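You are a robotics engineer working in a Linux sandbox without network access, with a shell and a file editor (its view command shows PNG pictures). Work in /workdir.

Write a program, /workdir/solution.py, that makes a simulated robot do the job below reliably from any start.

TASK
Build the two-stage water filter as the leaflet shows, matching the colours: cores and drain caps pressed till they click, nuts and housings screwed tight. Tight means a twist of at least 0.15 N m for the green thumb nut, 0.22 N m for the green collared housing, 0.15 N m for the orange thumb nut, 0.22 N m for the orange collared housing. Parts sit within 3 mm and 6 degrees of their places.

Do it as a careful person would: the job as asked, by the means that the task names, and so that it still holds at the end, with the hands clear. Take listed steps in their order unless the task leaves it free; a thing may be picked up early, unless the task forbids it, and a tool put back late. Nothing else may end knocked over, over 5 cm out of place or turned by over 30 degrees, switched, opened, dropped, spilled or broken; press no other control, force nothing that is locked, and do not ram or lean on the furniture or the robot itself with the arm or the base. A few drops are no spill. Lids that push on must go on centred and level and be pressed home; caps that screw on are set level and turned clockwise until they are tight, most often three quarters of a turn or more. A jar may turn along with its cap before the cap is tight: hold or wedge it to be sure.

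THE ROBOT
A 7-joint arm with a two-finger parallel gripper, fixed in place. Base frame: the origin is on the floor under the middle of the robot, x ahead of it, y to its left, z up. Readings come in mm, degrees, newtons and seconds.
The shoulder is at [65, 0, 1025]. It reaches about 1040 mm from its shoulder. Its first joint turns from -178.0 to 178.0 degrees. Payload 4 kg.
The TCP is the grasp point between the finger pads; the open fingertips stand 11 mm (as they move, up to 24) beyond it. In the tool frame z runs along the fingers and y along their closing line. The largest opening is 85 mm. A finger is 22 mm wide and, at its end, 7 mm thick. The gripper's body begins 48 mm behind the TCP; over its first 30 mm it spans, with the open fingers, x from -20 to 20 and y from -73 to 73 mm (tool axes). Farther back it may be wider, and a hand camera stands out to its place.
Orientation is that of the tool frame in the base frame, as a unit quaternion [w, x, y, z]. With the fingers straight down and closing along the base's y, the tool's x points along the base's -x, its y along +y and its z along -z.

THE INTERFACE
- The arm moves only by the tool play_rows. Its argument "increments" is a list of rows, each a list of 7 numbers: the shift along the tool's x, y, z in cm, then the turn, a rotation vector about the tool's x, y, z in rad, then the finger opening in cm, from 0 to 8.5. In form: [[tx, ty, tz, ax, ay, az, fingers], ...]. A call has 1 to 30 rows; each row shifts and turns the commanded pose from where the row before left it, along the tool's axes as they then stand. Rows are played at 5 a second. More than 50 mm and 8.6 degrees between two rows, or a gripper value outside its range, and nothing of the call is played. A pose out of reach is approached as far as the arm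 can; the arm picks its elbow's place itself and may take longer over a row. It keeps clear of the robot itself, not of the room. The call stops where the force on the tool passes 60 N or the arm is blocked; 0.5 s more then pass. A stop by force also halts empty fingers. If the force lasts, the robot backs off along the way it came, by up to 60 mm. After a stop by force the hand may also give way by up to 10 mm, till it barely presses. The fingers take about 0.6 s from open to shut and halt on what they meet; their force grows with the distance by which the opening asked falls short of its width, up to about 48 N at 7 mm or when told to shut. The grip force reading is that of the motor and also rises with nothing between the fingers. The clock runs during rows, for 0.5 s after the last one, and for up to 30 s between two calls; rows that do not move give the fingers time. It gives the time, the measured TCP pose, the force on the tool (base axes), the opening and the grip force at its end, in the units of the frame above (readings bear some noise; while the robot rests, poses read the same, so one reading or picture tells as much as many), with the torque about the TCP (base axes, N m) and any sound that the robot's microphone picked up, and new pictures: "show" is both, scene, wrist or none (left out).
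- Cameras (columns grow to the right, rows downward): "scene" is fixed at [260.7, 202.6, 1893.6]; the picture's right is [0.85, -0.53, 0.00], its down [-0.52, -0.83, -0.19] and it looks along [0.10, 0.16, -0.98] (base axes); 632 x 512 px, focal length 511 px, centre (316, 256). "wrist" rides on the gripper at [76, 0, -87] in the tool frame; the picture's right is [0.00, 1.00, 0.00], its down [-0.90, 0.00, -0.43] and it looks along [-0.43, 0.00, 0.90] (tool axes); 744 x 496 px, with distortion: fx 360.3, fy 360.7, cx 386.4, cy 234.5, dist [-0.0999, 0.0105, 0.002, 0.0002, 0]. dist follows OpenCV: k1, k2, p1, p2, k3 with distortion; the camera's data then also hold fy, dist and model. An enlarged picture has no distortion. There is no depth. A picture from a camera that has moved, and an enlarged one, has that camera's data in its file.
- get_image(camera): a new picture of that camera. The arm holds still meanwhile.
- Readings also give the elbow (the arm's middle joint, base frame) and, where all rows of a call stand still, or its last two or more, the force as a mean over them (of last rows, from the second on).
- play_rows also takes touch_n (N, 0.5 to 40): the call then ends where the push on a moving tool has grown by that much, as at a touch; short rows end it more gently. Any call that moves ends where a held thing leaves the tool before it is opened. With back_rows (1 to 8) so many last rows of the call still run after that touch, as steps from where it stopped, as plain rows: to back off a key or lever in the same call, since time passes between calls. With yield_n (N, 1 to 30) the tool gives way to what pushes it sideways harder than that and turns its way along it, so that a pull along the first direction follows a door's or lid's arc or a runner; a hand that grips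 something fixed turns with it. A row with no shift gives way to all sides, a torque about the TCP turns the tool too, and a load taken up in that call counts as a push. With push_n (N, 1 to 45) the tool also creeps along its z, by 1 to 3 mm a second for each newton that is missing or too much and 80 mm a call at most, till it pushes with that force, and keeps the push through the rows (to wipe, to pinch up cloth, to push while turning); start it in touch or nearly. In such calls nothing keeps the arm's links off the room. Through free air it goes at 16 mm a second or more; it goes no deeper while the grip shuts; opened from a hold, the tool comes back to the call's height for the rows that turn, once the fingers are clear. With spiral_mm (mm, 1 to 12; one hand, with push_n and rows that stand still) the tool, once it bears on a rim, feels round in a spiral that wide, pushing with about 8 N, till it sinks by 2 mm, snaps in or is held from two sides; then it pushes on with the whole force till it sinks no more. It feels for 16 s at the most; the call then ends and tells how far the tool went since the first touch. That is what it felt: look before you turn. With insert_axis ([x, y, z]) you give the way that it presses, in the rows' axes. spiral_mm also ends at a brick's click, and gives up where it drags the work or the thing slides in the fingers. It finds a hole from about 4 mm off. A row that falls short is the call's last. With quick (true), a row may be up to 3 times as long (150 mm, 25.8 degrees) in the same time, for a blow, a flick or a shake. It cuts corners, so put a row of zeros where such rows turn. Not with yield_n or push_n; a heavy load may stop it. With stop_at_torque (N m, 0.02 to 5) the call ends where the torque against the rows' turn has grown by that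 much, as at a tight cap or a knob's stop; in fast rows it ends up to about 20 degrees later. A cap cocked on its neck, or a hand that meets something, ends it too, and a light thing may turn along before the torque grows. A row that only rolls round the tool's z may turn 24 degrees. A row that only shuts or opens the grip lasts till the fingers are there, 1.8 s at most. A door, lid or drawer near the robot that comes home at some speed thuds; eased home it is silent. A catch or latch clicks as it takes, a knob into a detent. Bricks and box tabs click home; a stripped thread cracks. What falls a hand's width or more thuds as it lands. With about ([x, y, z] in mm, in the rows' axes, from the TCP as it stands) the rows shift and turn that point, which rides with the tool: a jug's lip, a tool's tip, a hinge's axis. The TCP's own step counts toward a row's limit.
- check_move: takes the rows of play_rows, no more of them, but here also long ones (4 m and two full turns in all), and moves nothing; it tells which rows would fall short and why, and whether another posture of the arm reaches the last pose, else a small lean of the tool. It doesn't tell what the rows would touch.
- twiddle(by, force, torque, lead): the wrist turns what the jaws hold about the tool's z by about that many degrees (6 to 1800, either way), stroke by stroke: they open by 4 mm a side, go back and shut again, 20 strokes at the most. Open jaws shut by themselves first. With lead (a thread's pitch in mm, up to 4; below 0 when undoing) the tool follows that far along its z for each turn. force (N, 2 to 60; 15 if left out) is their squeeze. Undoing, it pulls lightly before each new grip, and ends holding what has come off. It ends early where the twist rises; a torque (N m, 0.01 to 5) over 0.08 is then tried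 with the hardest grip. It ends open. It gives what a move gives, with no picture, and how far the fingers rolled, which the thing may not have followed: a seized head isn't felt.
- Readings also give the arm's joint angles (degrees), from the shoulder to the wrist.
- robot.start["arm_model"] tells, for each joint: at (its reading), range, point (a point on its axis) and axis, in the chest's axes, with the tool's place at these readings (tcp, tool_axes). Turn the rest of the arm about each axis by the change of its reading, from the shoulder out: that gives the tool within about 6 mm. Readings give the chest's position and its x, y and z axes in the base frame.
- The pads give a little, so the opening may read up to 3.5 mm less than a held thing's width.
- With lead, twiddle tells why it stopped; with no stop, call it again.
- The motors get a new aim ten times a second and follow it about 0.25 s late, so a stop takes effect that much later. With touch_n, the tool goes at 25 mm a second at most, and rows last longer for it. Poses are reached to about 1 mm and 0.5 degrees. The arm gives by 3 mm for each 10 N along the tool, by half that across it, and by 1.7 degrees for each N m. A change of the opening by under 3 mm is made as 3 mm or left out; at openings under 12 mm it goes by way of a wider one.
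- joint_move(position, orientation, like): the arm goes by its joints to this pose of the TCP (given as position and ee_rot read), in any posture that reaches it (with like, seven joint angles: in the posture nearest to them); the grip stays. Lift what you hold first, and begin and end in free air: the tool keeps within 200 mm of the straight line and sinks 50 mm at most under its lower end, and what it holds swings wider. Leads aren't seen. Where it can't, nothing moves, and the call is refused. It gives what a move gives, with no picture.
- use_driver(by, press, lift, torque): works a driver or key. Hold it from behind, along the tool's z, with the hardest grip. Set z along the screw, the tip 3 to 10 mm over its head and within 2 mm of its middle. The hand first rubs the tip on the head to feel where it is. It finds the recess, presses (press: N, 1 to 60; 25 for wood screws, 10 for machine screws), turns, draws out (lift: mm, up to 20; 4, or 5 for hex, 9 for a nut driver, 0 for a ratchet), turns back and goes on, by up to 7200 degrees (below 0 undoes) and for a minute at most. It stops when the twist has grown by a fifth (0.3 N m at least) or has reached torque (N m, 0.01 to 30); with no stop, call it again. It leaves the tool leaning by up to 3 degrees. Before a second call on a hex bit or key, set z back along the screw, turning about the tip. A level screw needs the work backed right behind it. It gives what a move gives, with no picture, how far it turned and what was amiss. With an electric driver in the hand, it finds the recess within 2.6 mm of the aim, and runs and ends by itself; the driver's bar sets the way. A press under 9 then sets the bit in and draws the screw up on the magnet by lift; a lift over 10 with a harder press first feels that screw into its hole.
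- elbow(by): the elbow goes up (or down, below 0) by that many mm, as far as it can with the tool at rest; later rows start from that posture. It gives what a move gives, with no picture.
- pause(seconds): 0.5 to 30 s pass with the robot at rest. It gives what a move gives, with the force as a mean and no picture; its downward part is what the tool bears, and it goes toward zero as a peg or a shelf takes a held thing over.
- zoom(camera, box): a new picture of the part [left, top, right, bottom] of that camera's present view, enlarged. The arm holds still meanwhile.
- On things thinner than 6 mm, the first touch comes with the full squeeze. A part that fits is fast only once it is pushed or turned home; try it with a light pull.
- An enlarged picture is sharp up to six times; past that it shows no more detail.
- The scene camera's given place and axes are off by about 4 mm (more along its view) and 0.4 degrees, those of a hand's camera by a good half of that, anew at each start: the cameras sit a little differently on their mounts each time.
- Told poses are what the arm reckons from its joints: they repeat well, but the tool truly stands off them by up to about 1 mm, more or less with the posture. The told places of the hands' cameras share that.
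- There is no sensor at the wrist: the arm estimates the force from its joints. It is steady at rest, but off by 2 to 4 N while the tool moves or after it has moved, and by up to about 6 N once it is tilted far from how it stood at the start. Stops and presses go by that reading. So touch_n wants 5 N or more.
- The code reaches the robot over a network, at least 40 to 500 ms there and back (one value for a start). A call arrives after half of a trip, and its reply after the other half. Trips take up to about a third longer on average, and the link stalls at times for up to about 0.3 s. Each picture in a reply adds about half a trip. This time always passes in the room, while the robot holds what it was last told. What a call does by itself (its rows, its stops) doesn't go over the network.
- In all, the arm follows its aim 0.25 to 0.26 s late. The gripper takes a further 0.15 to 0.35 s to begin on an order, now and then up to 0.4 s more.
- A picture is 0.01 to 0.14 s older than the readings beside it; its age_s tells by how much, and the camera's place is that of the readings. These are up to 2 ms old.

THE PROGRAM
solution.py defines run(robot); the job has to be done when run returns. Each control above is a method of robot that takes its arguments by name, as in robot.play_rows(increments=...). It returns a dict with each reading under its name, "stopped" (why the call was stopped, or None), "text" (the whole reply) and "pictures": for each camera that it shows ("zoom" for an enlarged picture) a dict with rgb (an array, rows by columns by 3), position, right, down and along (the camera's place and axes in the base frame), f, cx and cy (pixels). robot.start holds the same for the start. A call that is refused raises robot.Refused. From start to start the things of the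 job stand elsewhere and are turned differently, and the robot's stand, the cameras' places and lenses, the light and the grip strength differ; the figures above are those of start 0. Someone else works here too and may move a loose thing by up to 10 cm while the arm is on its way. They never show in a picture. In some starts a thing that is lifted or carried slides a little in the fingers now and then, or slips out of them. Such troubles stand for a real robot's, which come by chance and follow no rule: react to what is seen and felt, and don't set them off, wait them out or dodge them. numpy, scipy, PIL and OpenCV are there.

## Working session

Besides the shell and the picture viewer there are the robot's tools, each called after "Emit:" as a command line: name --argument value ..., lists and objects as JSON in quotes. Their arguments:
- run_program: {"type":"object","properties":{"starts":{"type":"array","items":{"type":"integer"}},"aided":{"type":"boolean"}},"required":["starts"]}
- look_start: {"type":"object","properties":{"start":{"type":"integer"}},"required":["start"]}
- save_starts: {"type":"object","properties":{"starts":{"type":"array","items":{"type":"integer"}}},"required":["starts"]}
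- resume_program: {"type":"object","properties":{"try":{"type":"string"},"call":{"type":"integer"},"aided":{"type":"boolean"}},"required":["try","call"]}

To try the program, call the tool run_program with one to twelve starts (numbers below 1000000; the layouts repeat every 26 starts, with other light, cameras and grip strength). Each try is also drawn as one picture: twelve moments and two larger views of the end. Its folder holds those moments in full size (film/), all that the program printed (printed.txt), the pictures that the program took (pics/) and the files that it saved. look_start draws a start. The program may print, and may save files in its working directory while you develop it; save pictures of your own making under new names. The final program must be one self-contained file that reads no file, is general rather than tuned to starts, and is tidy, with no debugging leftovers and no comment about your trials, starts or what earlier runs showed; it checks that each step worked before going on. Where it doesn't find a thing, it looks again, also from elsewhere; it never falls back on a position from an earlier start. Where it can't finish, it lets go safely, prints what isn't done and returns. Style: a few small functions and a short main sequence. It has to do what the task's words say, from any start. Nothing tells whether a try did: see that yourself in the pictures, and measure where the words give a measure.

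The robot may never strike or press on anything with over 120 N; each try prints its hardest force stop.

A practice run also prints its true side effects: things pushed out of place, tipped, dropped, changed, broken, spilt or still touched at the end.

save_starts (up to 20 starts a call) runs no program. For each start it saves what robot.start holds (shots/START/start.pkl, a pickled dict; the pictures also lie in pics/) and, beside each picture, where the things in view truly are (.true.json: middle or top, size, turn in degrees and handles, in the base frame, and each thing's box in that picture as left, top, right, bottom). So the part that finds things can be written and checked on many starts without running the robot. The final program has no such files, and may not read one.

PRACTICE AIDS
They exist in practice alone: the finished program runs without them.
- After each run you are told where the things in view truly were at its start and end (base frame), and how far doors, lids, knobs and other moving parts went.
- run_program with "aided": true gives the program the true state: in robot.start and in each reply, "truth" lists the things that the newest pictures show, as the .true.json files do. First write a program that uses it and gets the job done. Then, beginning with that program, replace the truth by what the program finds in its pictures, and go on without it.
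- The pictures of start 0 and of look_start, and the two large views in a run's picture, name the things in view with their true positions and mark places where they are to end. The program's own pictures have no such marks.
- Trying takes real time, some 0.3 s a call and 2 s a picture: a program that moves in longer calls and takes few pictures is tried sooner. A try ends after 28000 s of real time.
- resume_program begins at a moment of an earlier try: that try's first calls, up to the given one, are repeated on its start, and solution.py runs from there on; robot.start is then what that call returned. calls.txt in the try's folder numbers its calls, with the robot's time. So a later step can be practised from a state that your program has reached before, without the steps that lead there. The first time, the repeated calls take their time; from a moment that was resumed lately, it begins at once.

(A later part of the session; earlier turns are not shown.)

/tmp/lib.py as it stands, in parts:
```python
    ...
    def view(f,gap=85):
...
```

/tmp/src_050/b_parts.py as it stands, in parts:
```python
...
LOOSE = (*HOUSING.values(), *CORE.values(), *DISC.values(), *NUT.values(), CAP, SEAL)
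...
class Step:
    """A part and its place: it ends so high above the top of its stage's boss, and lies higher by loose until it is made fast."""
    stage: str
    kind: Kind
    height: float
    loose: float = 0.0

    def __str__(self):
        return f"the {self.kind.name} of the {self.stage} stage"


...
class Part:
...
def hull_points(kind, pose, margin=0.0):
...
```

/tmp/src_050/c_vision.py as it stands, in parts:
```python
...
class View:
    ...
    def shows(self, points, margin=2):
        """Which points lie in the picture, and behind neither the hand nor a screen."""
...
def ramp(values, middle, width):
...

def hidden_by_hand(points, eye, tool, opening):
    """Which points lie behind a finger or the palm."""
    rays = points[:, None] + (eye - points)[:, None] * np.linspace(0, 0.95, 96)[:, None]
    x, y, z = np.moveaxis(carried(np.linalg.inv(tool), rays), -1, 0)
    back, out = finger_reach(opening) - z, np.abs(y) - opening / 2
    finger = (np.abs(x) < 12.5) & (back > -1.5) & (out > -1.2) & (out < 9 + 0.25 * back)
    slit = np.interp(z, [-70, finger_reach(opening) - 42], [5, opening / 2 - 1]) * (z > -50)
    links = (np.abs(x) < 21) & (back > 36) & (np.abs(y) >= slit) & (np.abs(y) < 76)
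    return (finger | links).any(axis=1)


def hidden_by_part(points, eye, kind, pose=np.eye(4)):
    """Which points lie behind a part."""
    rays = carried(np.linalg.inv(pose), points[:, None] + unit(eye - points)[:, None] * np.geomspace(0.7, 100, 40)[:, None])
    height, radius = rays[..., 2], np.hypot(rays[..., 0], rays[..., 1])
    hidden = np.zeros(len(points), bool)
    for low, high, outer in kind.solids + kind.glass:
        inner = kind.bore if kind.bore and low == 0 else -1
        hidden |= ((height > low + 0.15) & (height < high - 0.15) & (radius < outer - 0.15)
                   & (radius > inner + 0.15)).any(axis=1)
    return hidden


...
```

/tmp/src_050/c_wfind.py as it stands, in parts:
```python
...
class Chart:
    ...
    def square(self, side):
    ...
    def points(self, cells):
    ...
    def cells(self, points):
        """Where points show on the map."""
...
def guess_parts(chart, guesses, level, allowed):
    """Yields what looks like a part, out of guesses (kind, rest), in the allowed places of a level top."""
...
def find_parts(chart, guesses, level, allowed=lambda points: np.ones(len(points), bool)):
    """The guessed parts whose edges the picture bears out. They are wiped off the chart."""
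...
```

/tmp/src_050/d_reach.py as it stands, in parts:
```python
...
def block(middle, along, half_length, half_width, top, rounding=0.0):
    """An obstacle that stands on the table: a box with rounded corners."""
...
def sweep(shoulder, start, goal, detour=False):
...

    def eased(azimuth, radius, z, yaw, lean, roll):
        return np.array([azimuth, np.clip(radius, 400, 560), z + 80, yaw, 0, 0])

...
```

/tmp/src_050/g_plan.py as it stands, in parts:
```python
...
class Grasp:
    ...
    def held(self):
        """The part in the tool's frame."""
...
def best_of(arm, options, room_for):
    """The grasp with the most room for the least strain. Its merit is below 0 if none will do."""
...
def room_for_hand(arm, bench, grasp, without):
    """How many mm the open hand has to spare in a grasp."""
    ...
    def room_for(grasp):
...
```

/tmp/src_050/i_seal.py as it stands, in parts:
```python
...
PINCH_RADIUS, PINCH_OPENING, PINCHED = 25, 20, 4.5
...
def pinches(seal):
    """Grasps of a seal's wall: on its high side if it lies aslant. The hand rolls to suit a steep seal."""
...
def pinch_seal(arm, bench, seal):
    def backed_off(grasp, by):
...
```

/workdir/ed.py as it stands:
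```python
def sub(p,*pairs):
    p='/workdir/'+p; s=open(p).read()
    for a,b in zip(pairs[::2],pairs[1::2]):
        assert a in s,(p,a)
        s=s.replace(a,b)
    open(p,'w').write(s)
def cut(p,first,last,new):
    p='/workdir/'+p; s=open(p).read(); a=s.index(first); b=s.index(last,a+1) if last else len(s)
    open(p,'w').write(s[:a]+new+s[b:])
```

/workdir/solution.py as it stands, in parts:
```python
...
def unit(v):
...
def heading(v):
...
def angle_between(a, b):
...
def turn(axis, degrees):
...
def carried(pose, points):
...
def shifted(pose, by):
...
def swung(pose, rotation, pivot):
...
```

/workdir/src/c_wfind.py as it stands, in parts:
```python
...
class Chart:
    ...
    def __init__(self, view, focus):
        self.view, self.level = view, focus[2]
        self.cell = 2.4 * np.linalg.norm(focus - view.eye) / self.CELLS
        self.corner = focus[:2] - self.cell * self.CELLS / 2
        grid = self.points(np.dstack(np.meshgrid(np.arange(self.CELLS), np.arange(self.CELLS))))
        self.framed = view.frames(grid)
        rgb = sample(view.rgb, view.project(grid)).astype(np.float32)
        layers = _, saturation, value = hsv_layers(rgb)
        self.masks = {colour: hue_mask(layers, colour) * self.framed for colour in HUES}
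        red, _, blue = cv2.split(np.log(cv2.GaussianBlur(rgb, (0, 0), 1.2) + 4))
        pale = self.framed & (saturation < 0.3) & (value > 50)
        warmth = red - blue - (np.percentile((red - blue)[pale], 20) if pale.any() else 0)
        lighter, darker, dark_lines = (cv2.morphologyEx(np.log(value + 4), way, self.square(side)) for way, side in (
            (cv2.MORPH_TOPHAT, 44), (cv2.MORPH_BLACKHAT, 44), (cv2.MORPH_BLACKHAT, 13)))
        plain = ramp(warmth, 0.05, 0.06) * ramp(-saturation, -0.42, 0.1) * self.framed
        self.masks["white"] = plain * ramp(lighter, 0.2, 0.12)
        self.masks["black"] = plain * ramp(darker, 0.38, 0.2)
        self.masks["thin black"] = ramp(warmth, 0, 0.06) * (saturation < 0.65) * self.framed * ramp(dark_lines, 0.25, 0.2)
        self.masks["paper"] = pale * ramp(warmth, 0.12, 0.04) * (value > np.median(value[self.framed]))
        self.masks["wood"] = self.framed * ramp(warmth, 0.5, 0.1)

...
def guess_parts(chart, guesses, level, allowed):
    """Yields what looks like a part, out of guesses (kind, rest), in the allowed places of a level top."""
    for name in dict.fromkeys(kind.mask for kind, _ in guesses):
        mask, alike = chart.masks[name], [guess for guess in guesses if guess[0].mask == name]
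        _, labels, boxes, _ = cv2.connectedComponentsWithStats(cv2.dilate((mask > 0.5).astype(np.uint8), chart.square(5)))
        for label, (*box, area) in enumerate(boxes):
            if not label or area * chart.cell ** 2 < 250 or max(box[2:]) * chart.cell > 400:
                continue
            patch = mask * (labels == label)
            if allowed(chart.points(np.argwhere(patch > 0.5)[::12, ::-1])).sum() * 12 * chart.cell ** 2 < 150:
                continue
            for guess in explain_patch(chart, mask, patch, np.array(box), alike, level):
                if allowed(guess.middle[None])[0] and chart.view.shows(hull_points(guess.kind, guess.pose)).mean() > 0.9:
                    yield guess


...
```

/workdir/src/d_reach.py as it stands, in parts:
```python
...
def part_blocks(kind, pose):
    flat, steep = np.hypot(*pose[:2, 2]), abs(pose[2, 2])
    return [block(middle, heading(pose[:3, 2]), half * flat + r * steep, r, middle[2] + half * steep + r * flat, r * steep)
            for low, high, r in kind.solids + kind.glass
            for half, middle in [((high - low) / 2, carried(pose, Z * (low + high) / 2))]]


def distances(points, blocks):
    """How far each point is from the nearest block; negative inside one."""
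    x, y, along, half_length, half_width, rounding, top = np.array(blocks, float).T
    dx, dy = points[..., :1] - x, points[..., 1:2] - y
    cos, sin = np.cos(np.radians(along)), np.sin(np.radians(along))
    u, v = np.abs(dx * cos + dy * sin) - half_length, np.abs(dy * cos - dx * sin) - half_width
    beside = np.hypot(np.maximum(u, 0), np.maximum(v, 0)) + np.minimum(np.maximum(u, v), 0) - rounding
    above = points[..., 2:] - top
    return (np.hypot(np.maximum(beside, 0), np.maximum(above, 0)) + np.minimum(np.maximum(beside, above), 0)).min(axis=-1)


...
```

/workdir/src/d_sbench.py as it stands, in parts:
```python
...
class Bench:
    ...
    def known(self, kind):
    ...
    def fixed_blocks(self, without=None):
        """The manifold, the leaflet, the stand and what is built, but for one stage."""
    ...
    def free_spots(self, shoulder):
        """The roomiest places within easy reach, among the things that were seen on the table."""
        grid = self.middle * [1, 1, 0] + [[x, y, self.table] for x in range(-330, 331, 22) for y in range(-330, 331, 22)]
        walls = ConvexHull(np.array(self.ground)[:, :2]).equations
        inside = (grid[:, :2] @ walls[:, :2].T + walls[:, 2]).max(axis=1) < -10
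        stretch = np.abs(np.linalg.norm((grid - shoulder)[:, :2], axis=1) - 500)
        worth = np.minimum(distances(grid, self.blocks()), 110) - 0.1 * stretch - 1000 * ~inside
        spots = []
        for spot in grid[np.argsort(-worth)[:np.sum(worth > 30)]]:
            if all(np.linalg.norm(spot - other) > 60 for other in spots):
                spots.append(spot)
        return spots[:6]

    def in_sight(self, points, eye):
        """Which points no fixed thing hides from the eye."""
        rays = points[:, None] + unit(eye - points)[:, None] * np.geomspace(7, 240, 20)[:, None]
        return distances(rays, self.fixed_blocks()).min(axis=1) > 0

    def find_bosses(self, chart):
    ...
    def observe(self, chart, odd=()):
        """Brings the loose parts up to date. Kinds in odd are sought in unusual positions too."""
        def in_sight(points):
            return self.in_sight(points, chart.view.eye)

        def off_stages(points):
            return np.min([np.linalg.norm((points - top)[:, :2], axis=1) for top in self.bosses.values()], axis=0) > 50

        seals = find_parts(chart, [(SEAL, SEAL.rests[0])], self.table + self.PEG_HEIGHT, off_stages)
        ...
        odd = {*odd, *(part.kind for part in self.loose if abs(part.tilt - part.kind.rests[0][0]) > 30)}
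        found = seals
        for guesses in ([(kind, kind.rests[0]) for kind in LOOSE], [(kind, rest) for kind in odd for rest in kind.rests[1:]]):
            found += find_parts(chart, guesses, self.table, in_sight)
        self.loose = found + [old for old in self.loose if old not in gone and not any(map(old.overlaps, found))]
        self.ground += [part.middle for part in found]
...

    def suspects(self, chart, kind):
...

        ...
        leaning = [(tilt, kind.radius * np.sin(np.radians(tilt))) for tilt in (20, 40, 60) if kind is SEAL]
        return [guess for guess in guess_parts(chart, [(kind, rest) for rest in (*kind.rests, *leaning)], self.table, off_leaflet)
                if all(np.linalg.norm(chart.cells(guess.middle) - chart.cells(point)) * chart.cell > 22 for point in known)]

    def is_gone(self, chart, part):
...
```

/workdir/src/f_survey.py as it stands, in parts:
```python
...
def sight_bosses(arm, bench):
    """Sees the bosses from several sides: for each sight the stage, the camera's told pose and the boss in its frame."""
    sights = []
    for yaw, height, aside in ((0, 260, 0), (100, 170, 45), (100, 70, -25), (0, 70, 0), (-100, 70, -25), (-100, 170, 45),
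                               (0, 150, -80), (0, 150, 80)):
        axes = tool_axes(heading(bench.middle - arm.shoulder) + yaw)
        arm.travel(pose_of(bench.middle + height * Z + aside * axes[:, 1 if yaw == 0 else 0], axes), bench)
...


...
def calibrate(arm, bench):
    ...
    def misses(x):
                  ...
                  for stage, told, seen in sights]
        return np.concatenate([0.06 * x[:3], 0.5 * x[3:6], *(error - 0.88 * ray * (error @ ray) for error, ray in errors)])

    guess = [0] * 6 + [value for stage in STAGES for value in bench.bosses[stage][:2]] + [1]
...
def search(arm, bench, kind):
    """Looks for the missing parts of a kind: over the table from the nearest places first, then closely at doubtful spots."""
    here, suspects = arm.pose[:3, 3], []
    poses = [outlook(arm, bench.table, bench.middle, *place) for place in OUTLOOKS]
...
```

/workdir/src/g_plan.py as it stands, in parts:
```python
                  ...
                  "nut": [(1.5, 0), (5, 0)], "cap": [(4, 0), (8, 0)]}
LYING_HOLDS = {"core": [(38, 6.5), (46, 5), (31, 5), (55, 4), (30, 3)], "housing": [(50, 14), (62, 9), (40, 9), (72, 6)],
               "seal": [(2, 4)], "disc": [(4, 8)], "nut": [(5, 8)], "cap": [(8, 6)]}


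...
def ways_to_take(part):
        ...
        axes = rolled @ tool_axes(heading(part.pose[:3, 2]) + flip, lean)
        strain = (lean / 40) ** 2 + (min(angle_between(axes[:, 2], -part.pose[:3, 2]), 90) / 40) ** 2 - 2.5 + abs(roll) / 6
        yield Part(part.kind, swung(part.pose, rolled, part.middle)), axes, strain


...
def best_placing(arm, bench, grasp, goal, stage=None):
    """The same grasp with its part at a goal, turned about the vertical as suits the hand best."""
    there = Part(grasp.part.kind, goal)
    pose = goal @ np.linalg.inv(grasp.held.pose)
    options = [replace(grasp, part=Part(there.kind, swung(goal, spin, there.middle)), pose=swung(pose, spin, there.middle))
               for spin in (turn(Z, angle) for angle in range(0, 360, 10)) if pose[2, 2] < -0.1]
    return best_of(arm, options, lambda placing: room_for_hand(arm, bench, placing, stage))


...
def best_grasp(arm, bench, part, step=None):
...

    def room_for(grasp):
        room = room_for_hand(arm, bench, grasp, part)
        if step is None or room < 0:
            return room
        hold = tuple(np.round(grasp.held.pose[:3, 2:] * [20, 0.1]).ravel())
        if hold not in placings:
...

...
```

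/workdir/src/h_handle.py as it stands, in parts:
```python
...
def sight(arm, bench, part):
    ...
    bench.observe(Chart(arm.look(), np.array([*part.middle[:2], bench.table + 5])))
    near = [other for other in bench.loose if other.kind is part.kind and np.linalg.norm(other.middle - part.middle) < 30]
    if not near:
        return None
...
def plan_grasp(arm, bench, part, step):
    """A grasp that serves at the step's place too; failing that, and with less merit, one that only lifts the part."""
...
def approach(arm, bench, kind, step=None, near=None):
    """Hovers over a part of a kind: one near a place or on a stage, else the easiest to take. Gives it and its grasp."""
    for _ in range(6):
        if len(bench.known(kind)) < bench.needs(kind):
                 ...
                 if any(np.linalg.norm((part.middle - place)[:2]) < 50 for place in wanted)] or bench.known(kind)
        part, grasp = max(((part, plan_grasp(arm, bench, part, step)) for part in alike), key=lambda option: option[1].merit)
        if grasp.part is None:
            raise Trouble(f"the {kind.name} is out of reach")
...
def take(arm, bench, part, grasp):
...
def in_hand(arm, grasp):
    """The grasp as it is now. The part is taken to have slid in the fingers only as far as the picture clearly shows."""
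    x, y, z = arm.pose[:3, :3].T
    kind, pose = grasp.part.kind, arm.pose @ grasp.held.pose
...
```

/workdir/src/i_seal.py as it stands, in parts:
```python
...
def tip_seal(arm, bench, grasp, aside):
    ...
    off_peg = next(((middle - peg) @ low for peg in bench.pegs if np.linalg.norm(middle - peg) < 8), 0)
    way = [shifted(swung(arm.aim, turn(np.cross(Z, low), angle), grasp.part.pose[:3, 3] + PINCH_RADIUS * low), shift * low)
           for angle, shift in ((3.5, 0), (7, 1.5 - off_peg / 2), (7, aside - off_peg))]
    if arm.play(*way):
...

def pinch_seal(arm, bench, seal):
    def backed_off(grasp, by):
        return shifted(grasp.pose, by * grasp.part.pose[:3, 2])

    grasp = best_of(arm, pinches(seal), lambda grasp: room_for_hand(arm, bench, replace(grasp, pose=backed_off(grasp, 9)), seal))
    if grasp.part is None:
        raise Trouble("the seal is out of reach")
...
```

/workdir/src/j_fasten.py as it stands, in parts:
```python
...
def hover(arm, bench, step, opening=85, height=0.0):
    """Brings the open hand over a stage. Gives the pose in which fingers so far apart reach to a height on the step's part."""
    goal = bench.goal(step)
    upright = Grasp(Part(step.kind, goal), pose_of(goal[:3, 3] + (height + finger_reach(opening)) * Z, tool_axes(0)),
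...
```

```bash
cd /workdir && python3 - <<'E'
from ed import *
sub('src/b_parts.py','''    """A part and its place: it ends so high above the top of its stage's boss, and lies higher by loose until it is made fast."""
''','''    """A part and its place: its height above the top of its stage's boss, and how much higher it lies while loose."""
''')
sub('src/c_vision.py','''    rays = carried(np.linalg.inv(pose), points[:, None] + unit(eye - points)[:, None] * np.geomspace(0.7, 100, 40)[:, None])
''','''    rays = carried(np.linalg.inv(pose), sight_lines(points, eye, np.geomspace(0.7, 100, 40)))
''','''def hidden_by_hand(''','''def sight_lines(points, eye, lengths):
    """For each point, the points so far along its way to the eye."""
    return points[:, None] + unit(eye - points)[:, None] * lengths[:, None]


def hidden_by_hand(''')
sub('src/d_sbench.py','''        rays = points[:, None] + unit(eye - points)[:, None] * np.geomspace(7, 240, 20)[:, None]
        return distances(rays, self.fixed_blocks()).min(axis=1) > 0
''','''        return distances(sight_lines(points, eye, np.geomspace(7, 240, 20)), self.fixed_blocks()).min(axis=1) > 0
''','''        grid = self.middle * [1, 1, 0] + [[x, y, self.table] for x in range(-330, 331, 22) for y in range(-330, 331, 22)]
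''','''        grid = self.middle * [1, 1, 0] + [[*at, self.table] for at in itertools.product(range(-330, 331, 22), repeat=2)]
''','''        found = seals
        for guesses in ([(kind, kind.rests[0]) for kind in LOOSE], [(kind, rest) for kind in odd for rest in kind.rests[1:]]):
            found += find_parts(chart, guesses, self.table, in_sight)
''','''        found = seals + find_parts(chart, [(kind, kind.rests[0]) for kind in LOOSE], self.table, in_sight)
        found += find_parts(chart, [(kind, rest) for kind in odd for rest in kind.rests[1:]], self.table, in_sight)
''','''        return [guess for guess in guess_parts(chart, [(kind, rest) for rest in (*kind.rests, *leaning)], self.table, off_leaflet)
                if all(np.linalg.norm(chart.cells(guess.middle) - chart.cells(point)) * chart.cell > 22 for point in known)]
''','''        guesses = guess_parts(chart, [(kind, rest) for rest in (*kind.rests, *leaning)], self.table, off_leaflet)
        return [guess for guess in guesses if all(
            np.linalg.norm(chart.cells(guess.middle) - chart.cells(point)) * chart.cell > 22 for point in known)]
''')
sub('src/c_wfind.py','''        self.masks["thin black"] = ramp(warmth, 0, 0.06) * (saturation < 0.65) * self.framed * ramp(dark_lines, 0.25, 0.2)
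''','''        dull = ramp(warmth, 0, 0.06) * (saturation < 0.65) * self.framed
        self.masks["thin black"] = dull * ramp(dark_lines, 0.25, 0.2)
''','''        _, labels, boxes, _ = cv2.connectedComponentsWithStats(cv2.dilate((mask > 0.5).astype(np.uint8), chart.square(5)))
''','''        patches = cv2.dilate((mask > 0.5).astype(np.uint8), chart.square(5))
        _, labels, boxes, _ = cv2.connectedComponentsWithStats(patches)
''','''                if allowed(guess.middle[None])[0] and chart.view.shows(hull_points(guess.kind, guess.pose)).mean() > 0.9:
''','''                shown = chart.view.shows(hull_points(guess.kind, guess.pose)).mean()
                if shown > 0.9 and allowed(guess.middle[None])[0]:
''')
sub('src/d_reach.py','''    return [block(middle, heading(pose[:3, 2]), half * flat + r * steep, r, middle[2] + half * steep + r * flat, r * steep)
''','''    return [block(middle, heading(pose[:3, 2]), half * flat + r * steep, r,
                  middle[2] + half * steep + r * flat, r * steep)
''','''    beside = np.hypot(np.maximum(u, 0), np.maximum(v, 0)) + np.minimum(np.maximum(u, v), 0) - rounding
    above = points[..., 2:] - top
    return (np.hypot(np.maximum(beside, 0), np.maximum(above, 0)) + np.minimum(np.maximum(beside, above), 0)).min(axis=-1)
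''','''    return from_corner(from_corner(u, v) - rounding, points[..., 2:] - top).min(axis=-1)
''','''def distances(points, blocks):''','''def from_corner(u, v):
    """The signed distance from the region where both u and v are negative."""
    return np.hypot(np.maximum(u, 0), np.maximum(v, 0)) + np.minimum(np.maximum(u, v), 0)


def distances(points, blocks):''')
sub('src/f_survey.py','''    """Sees the bosses from several sides: for each sight the stage, the camera's told pose and the boss in its frame."""
''','''    """Sees the bosses from several sides. A sight is a stage, the camera's told pose and the boss in its frame."""
''','''    for yaw, height, aside in ((0, 260, 0), (100, 170, 45), (100, 70, -25), (0, 70, 0), (-100, 70, -25), (-100, 170, 45),
                               (0, 150, -80), (0, 150, 80)):
''','''    for yaw, height, aside in ((0, 260, 0), (100, 170, 45), (100, 70, -25), (0, 70, 0),
                               (-100, 70, -25), (-100, 170, 45), (0, 150, -80), (0, 150, 80)):
''','''        return np.concatenate([0.06 * x[:3], 0.5 * x[3:6], *(error - 0.88 * ray * (error @ ray) for error, ray in errors)])
''','''        mostly_across = [error - 0.88 * ray * (error @ ray) for error, ray in errors]
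        return np.concatenate([0.06 * x[:3], 0.5 * x[3:6], *mostly_across])
''','''    """Looks for the missing parts of a kind: over the table from the nearest places first, then closely at doubtful spots."""
''','''    """Looks for missing parts of a kind: over the table, from the nearest places first, then at doubtful spots."""
''')
sub('src/g_plan.py','''LYING_HOLDS = {"core": [(38, 6.5), (46, 5), (31, 5), (55, 4), (30, 3)], "housing": [(50, 14), (62, 9), (40, 9), (72, 6)],
               "seal": [(2, 4)], "disc": [(4, 8)], "nut": [(5, 8)], "cap": [(8, 6)]}
''','''LYING_HOLDS = {"seal": [(2, 4)], "core": [(38, 6.5), (46, 5), (31, 5), (55, 4), (30, 3)],
               "housing": [(50, 14), (62, 9), (40, 9), (72, 6)], "disc": [(4, 8)], "nut": [(5, 8)], "cap": [(8, 6)]}
''','''        strain = (lean / 40) ** 2 + (min(angle_between(axes[:, 2], -part.pose[:3, 2]), 90) / 40) ** 2 - 2.5 + abs(roll) / 6
''','''        lean_upright = min(angle_between(axes[:, 2], -part.pose[:3, 2]), 90)
        strain = (lean / 40) ** 2 + (lean_upright / 40) ** 2 - 2.5 + abs(roll) / 6
''','''    there = Part(grasp.part.kind, goal)
    pose = goal @ np.linalg.inv(grasp.held.pose)
    options = [replace(grasp, part=Part(there.kind, swung(goal, spin, there.middle)), pose=swung(pose, spin, there.middle))
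''','''    kind, pose = grasp.part.kind, goal @ np.linalg.inv(grasp.held.pose)
    middle = Part(kind, goal).middle
    options = [replace(grasp, part=Part(kind, swung(goal, spin, middle)), pose=swung(pose, spin, middle))
''')
sub('src/h_handle.py','''    near = [other for other in bench.loose if other.kind is part.kind and np.linalg.norm(other.middle - part.middle) < 30]
''','''    near = [other for other in bench.known(part.kind) if np.linalg.norm(other.middle - part.middle) < 30]
''','''    """Hovers over a part of a kind: one near a place or on a stage, else the easiest to take. Gives it and its grasp."""
''','''    """Hovers over a part of a kind: one near a place or on a stage, else the easiest. Gives it and its grasp."""
''','''        part, grasp = max(((part, plan_grasp(arm, bench, part, step)) for part in alike), key=lambda option: option[1].merit)
''','''        options = [(part, plan_grasp(arm, bench, part, step)) for part in alike]
        part, grasp = max(options, key=lambda option: option[1].merit)
''','''    """The grasp as it is now. The part is taken to have slid in the fingers only as far as the picture clearly shows."""
''','''    """The grasp as it is now. The part is taken to have slid only as far as the picture clearly shows."""
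''')
sub('src/i_seal.py','''    way = [shifted(swung(arm.aim, turn(np.cross(Z, low), angle), grasp.part.pose[:3, 3] + PINCH_RADIUS * low), shift * low)
''','''    hinge = grasp.part.pose[:3, 3] + PINCH_RADIUS * low
    way = [shifted(swung(arm.aim, turn(np.cross(Z, low), angle), hinge), shift * low)
''','''def pinch_seal(arm, bench, seal):
''','''def pinch_seal(arm, bench, seal):
    """Takes a seal by its wall, so that it stays round."""
''','''    grasp = best_of(arm, pinches(seal), lambda grasp: room_for_hand(arm, bench, replace(grasp, pose=backed_off(grasp, 9)), seal))
''','''    def room_for(grasp):
        return room_for_hand(arm, bench, replace(grasp, pose=backed_off(grasp, 9)), seal)

    grasp = best_of(arm, pinches(seal), room_for)
''')
sub('src/j_fasten.py','''    """Brings the open hand over a stage. Gives the pose in which fingers so far apart reach to a height on the step's part."""
''','''    """Brings the open hand over a stage. Gives the pose in which fingers so far apart reach a height on the part."""
''')
E
awk 'length>120 {print FILENAME":"FNR": "length": "$0}' src/*.py
python3 build.py && python3 - <<'E'
import ast,re
src=open('/workdir/solution.py').read(); t=ast.parse(src)
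names=[n.name for n in ast.walk(t) if isinstance(n,(ast.FunctionDef,ast.ClassDef))]
names+=[x.id for n in t.body if isinstance(n,ast.Assign) for tt in n.targets for x in ast.walk(tt) if isinstance(x,ast.Name)]
names+=[a.asname or a.name for n in t.body if isinstance(n,(ast.Import,ast.ImportFrom)) for a in n.names]
print([n for n in set(names) if len(re.findall(r'\b'+n+r'\b',src))<2])
# unused locals/args
for f in ast.walk(t):
    if isinstance(f,ast.FunctionDef):
        st={x.id for x in ast.walk(f) if isinstance(x,ast.Name) and isinstance(x.ctx,ast.Store)}|{a.arg for a in f.args.args}
        ld={x.id for x in ast.walk(f) if isinstance(x,ast.Name) and isinstance(x.ctx,ast.Load)}
        u=st-ld-{'_','self'}
        if u: print(f.name,u)
print(len(src.splitlines()))
E
python3 build.py exp.py
```

```text
['__str__', 'run']
eased {'lean', 'roll'}
1728
```

```bash
cd /workdir && python3 - <<'E'
from ed import *
sub('src/d_reach.py','def eased(azimuth, radius, z, yaw, lean, roll):','def eased(azimuth, radius, z, yaw, *_):')
E
python3 build.py exp.py
```

```text
(no output)
```

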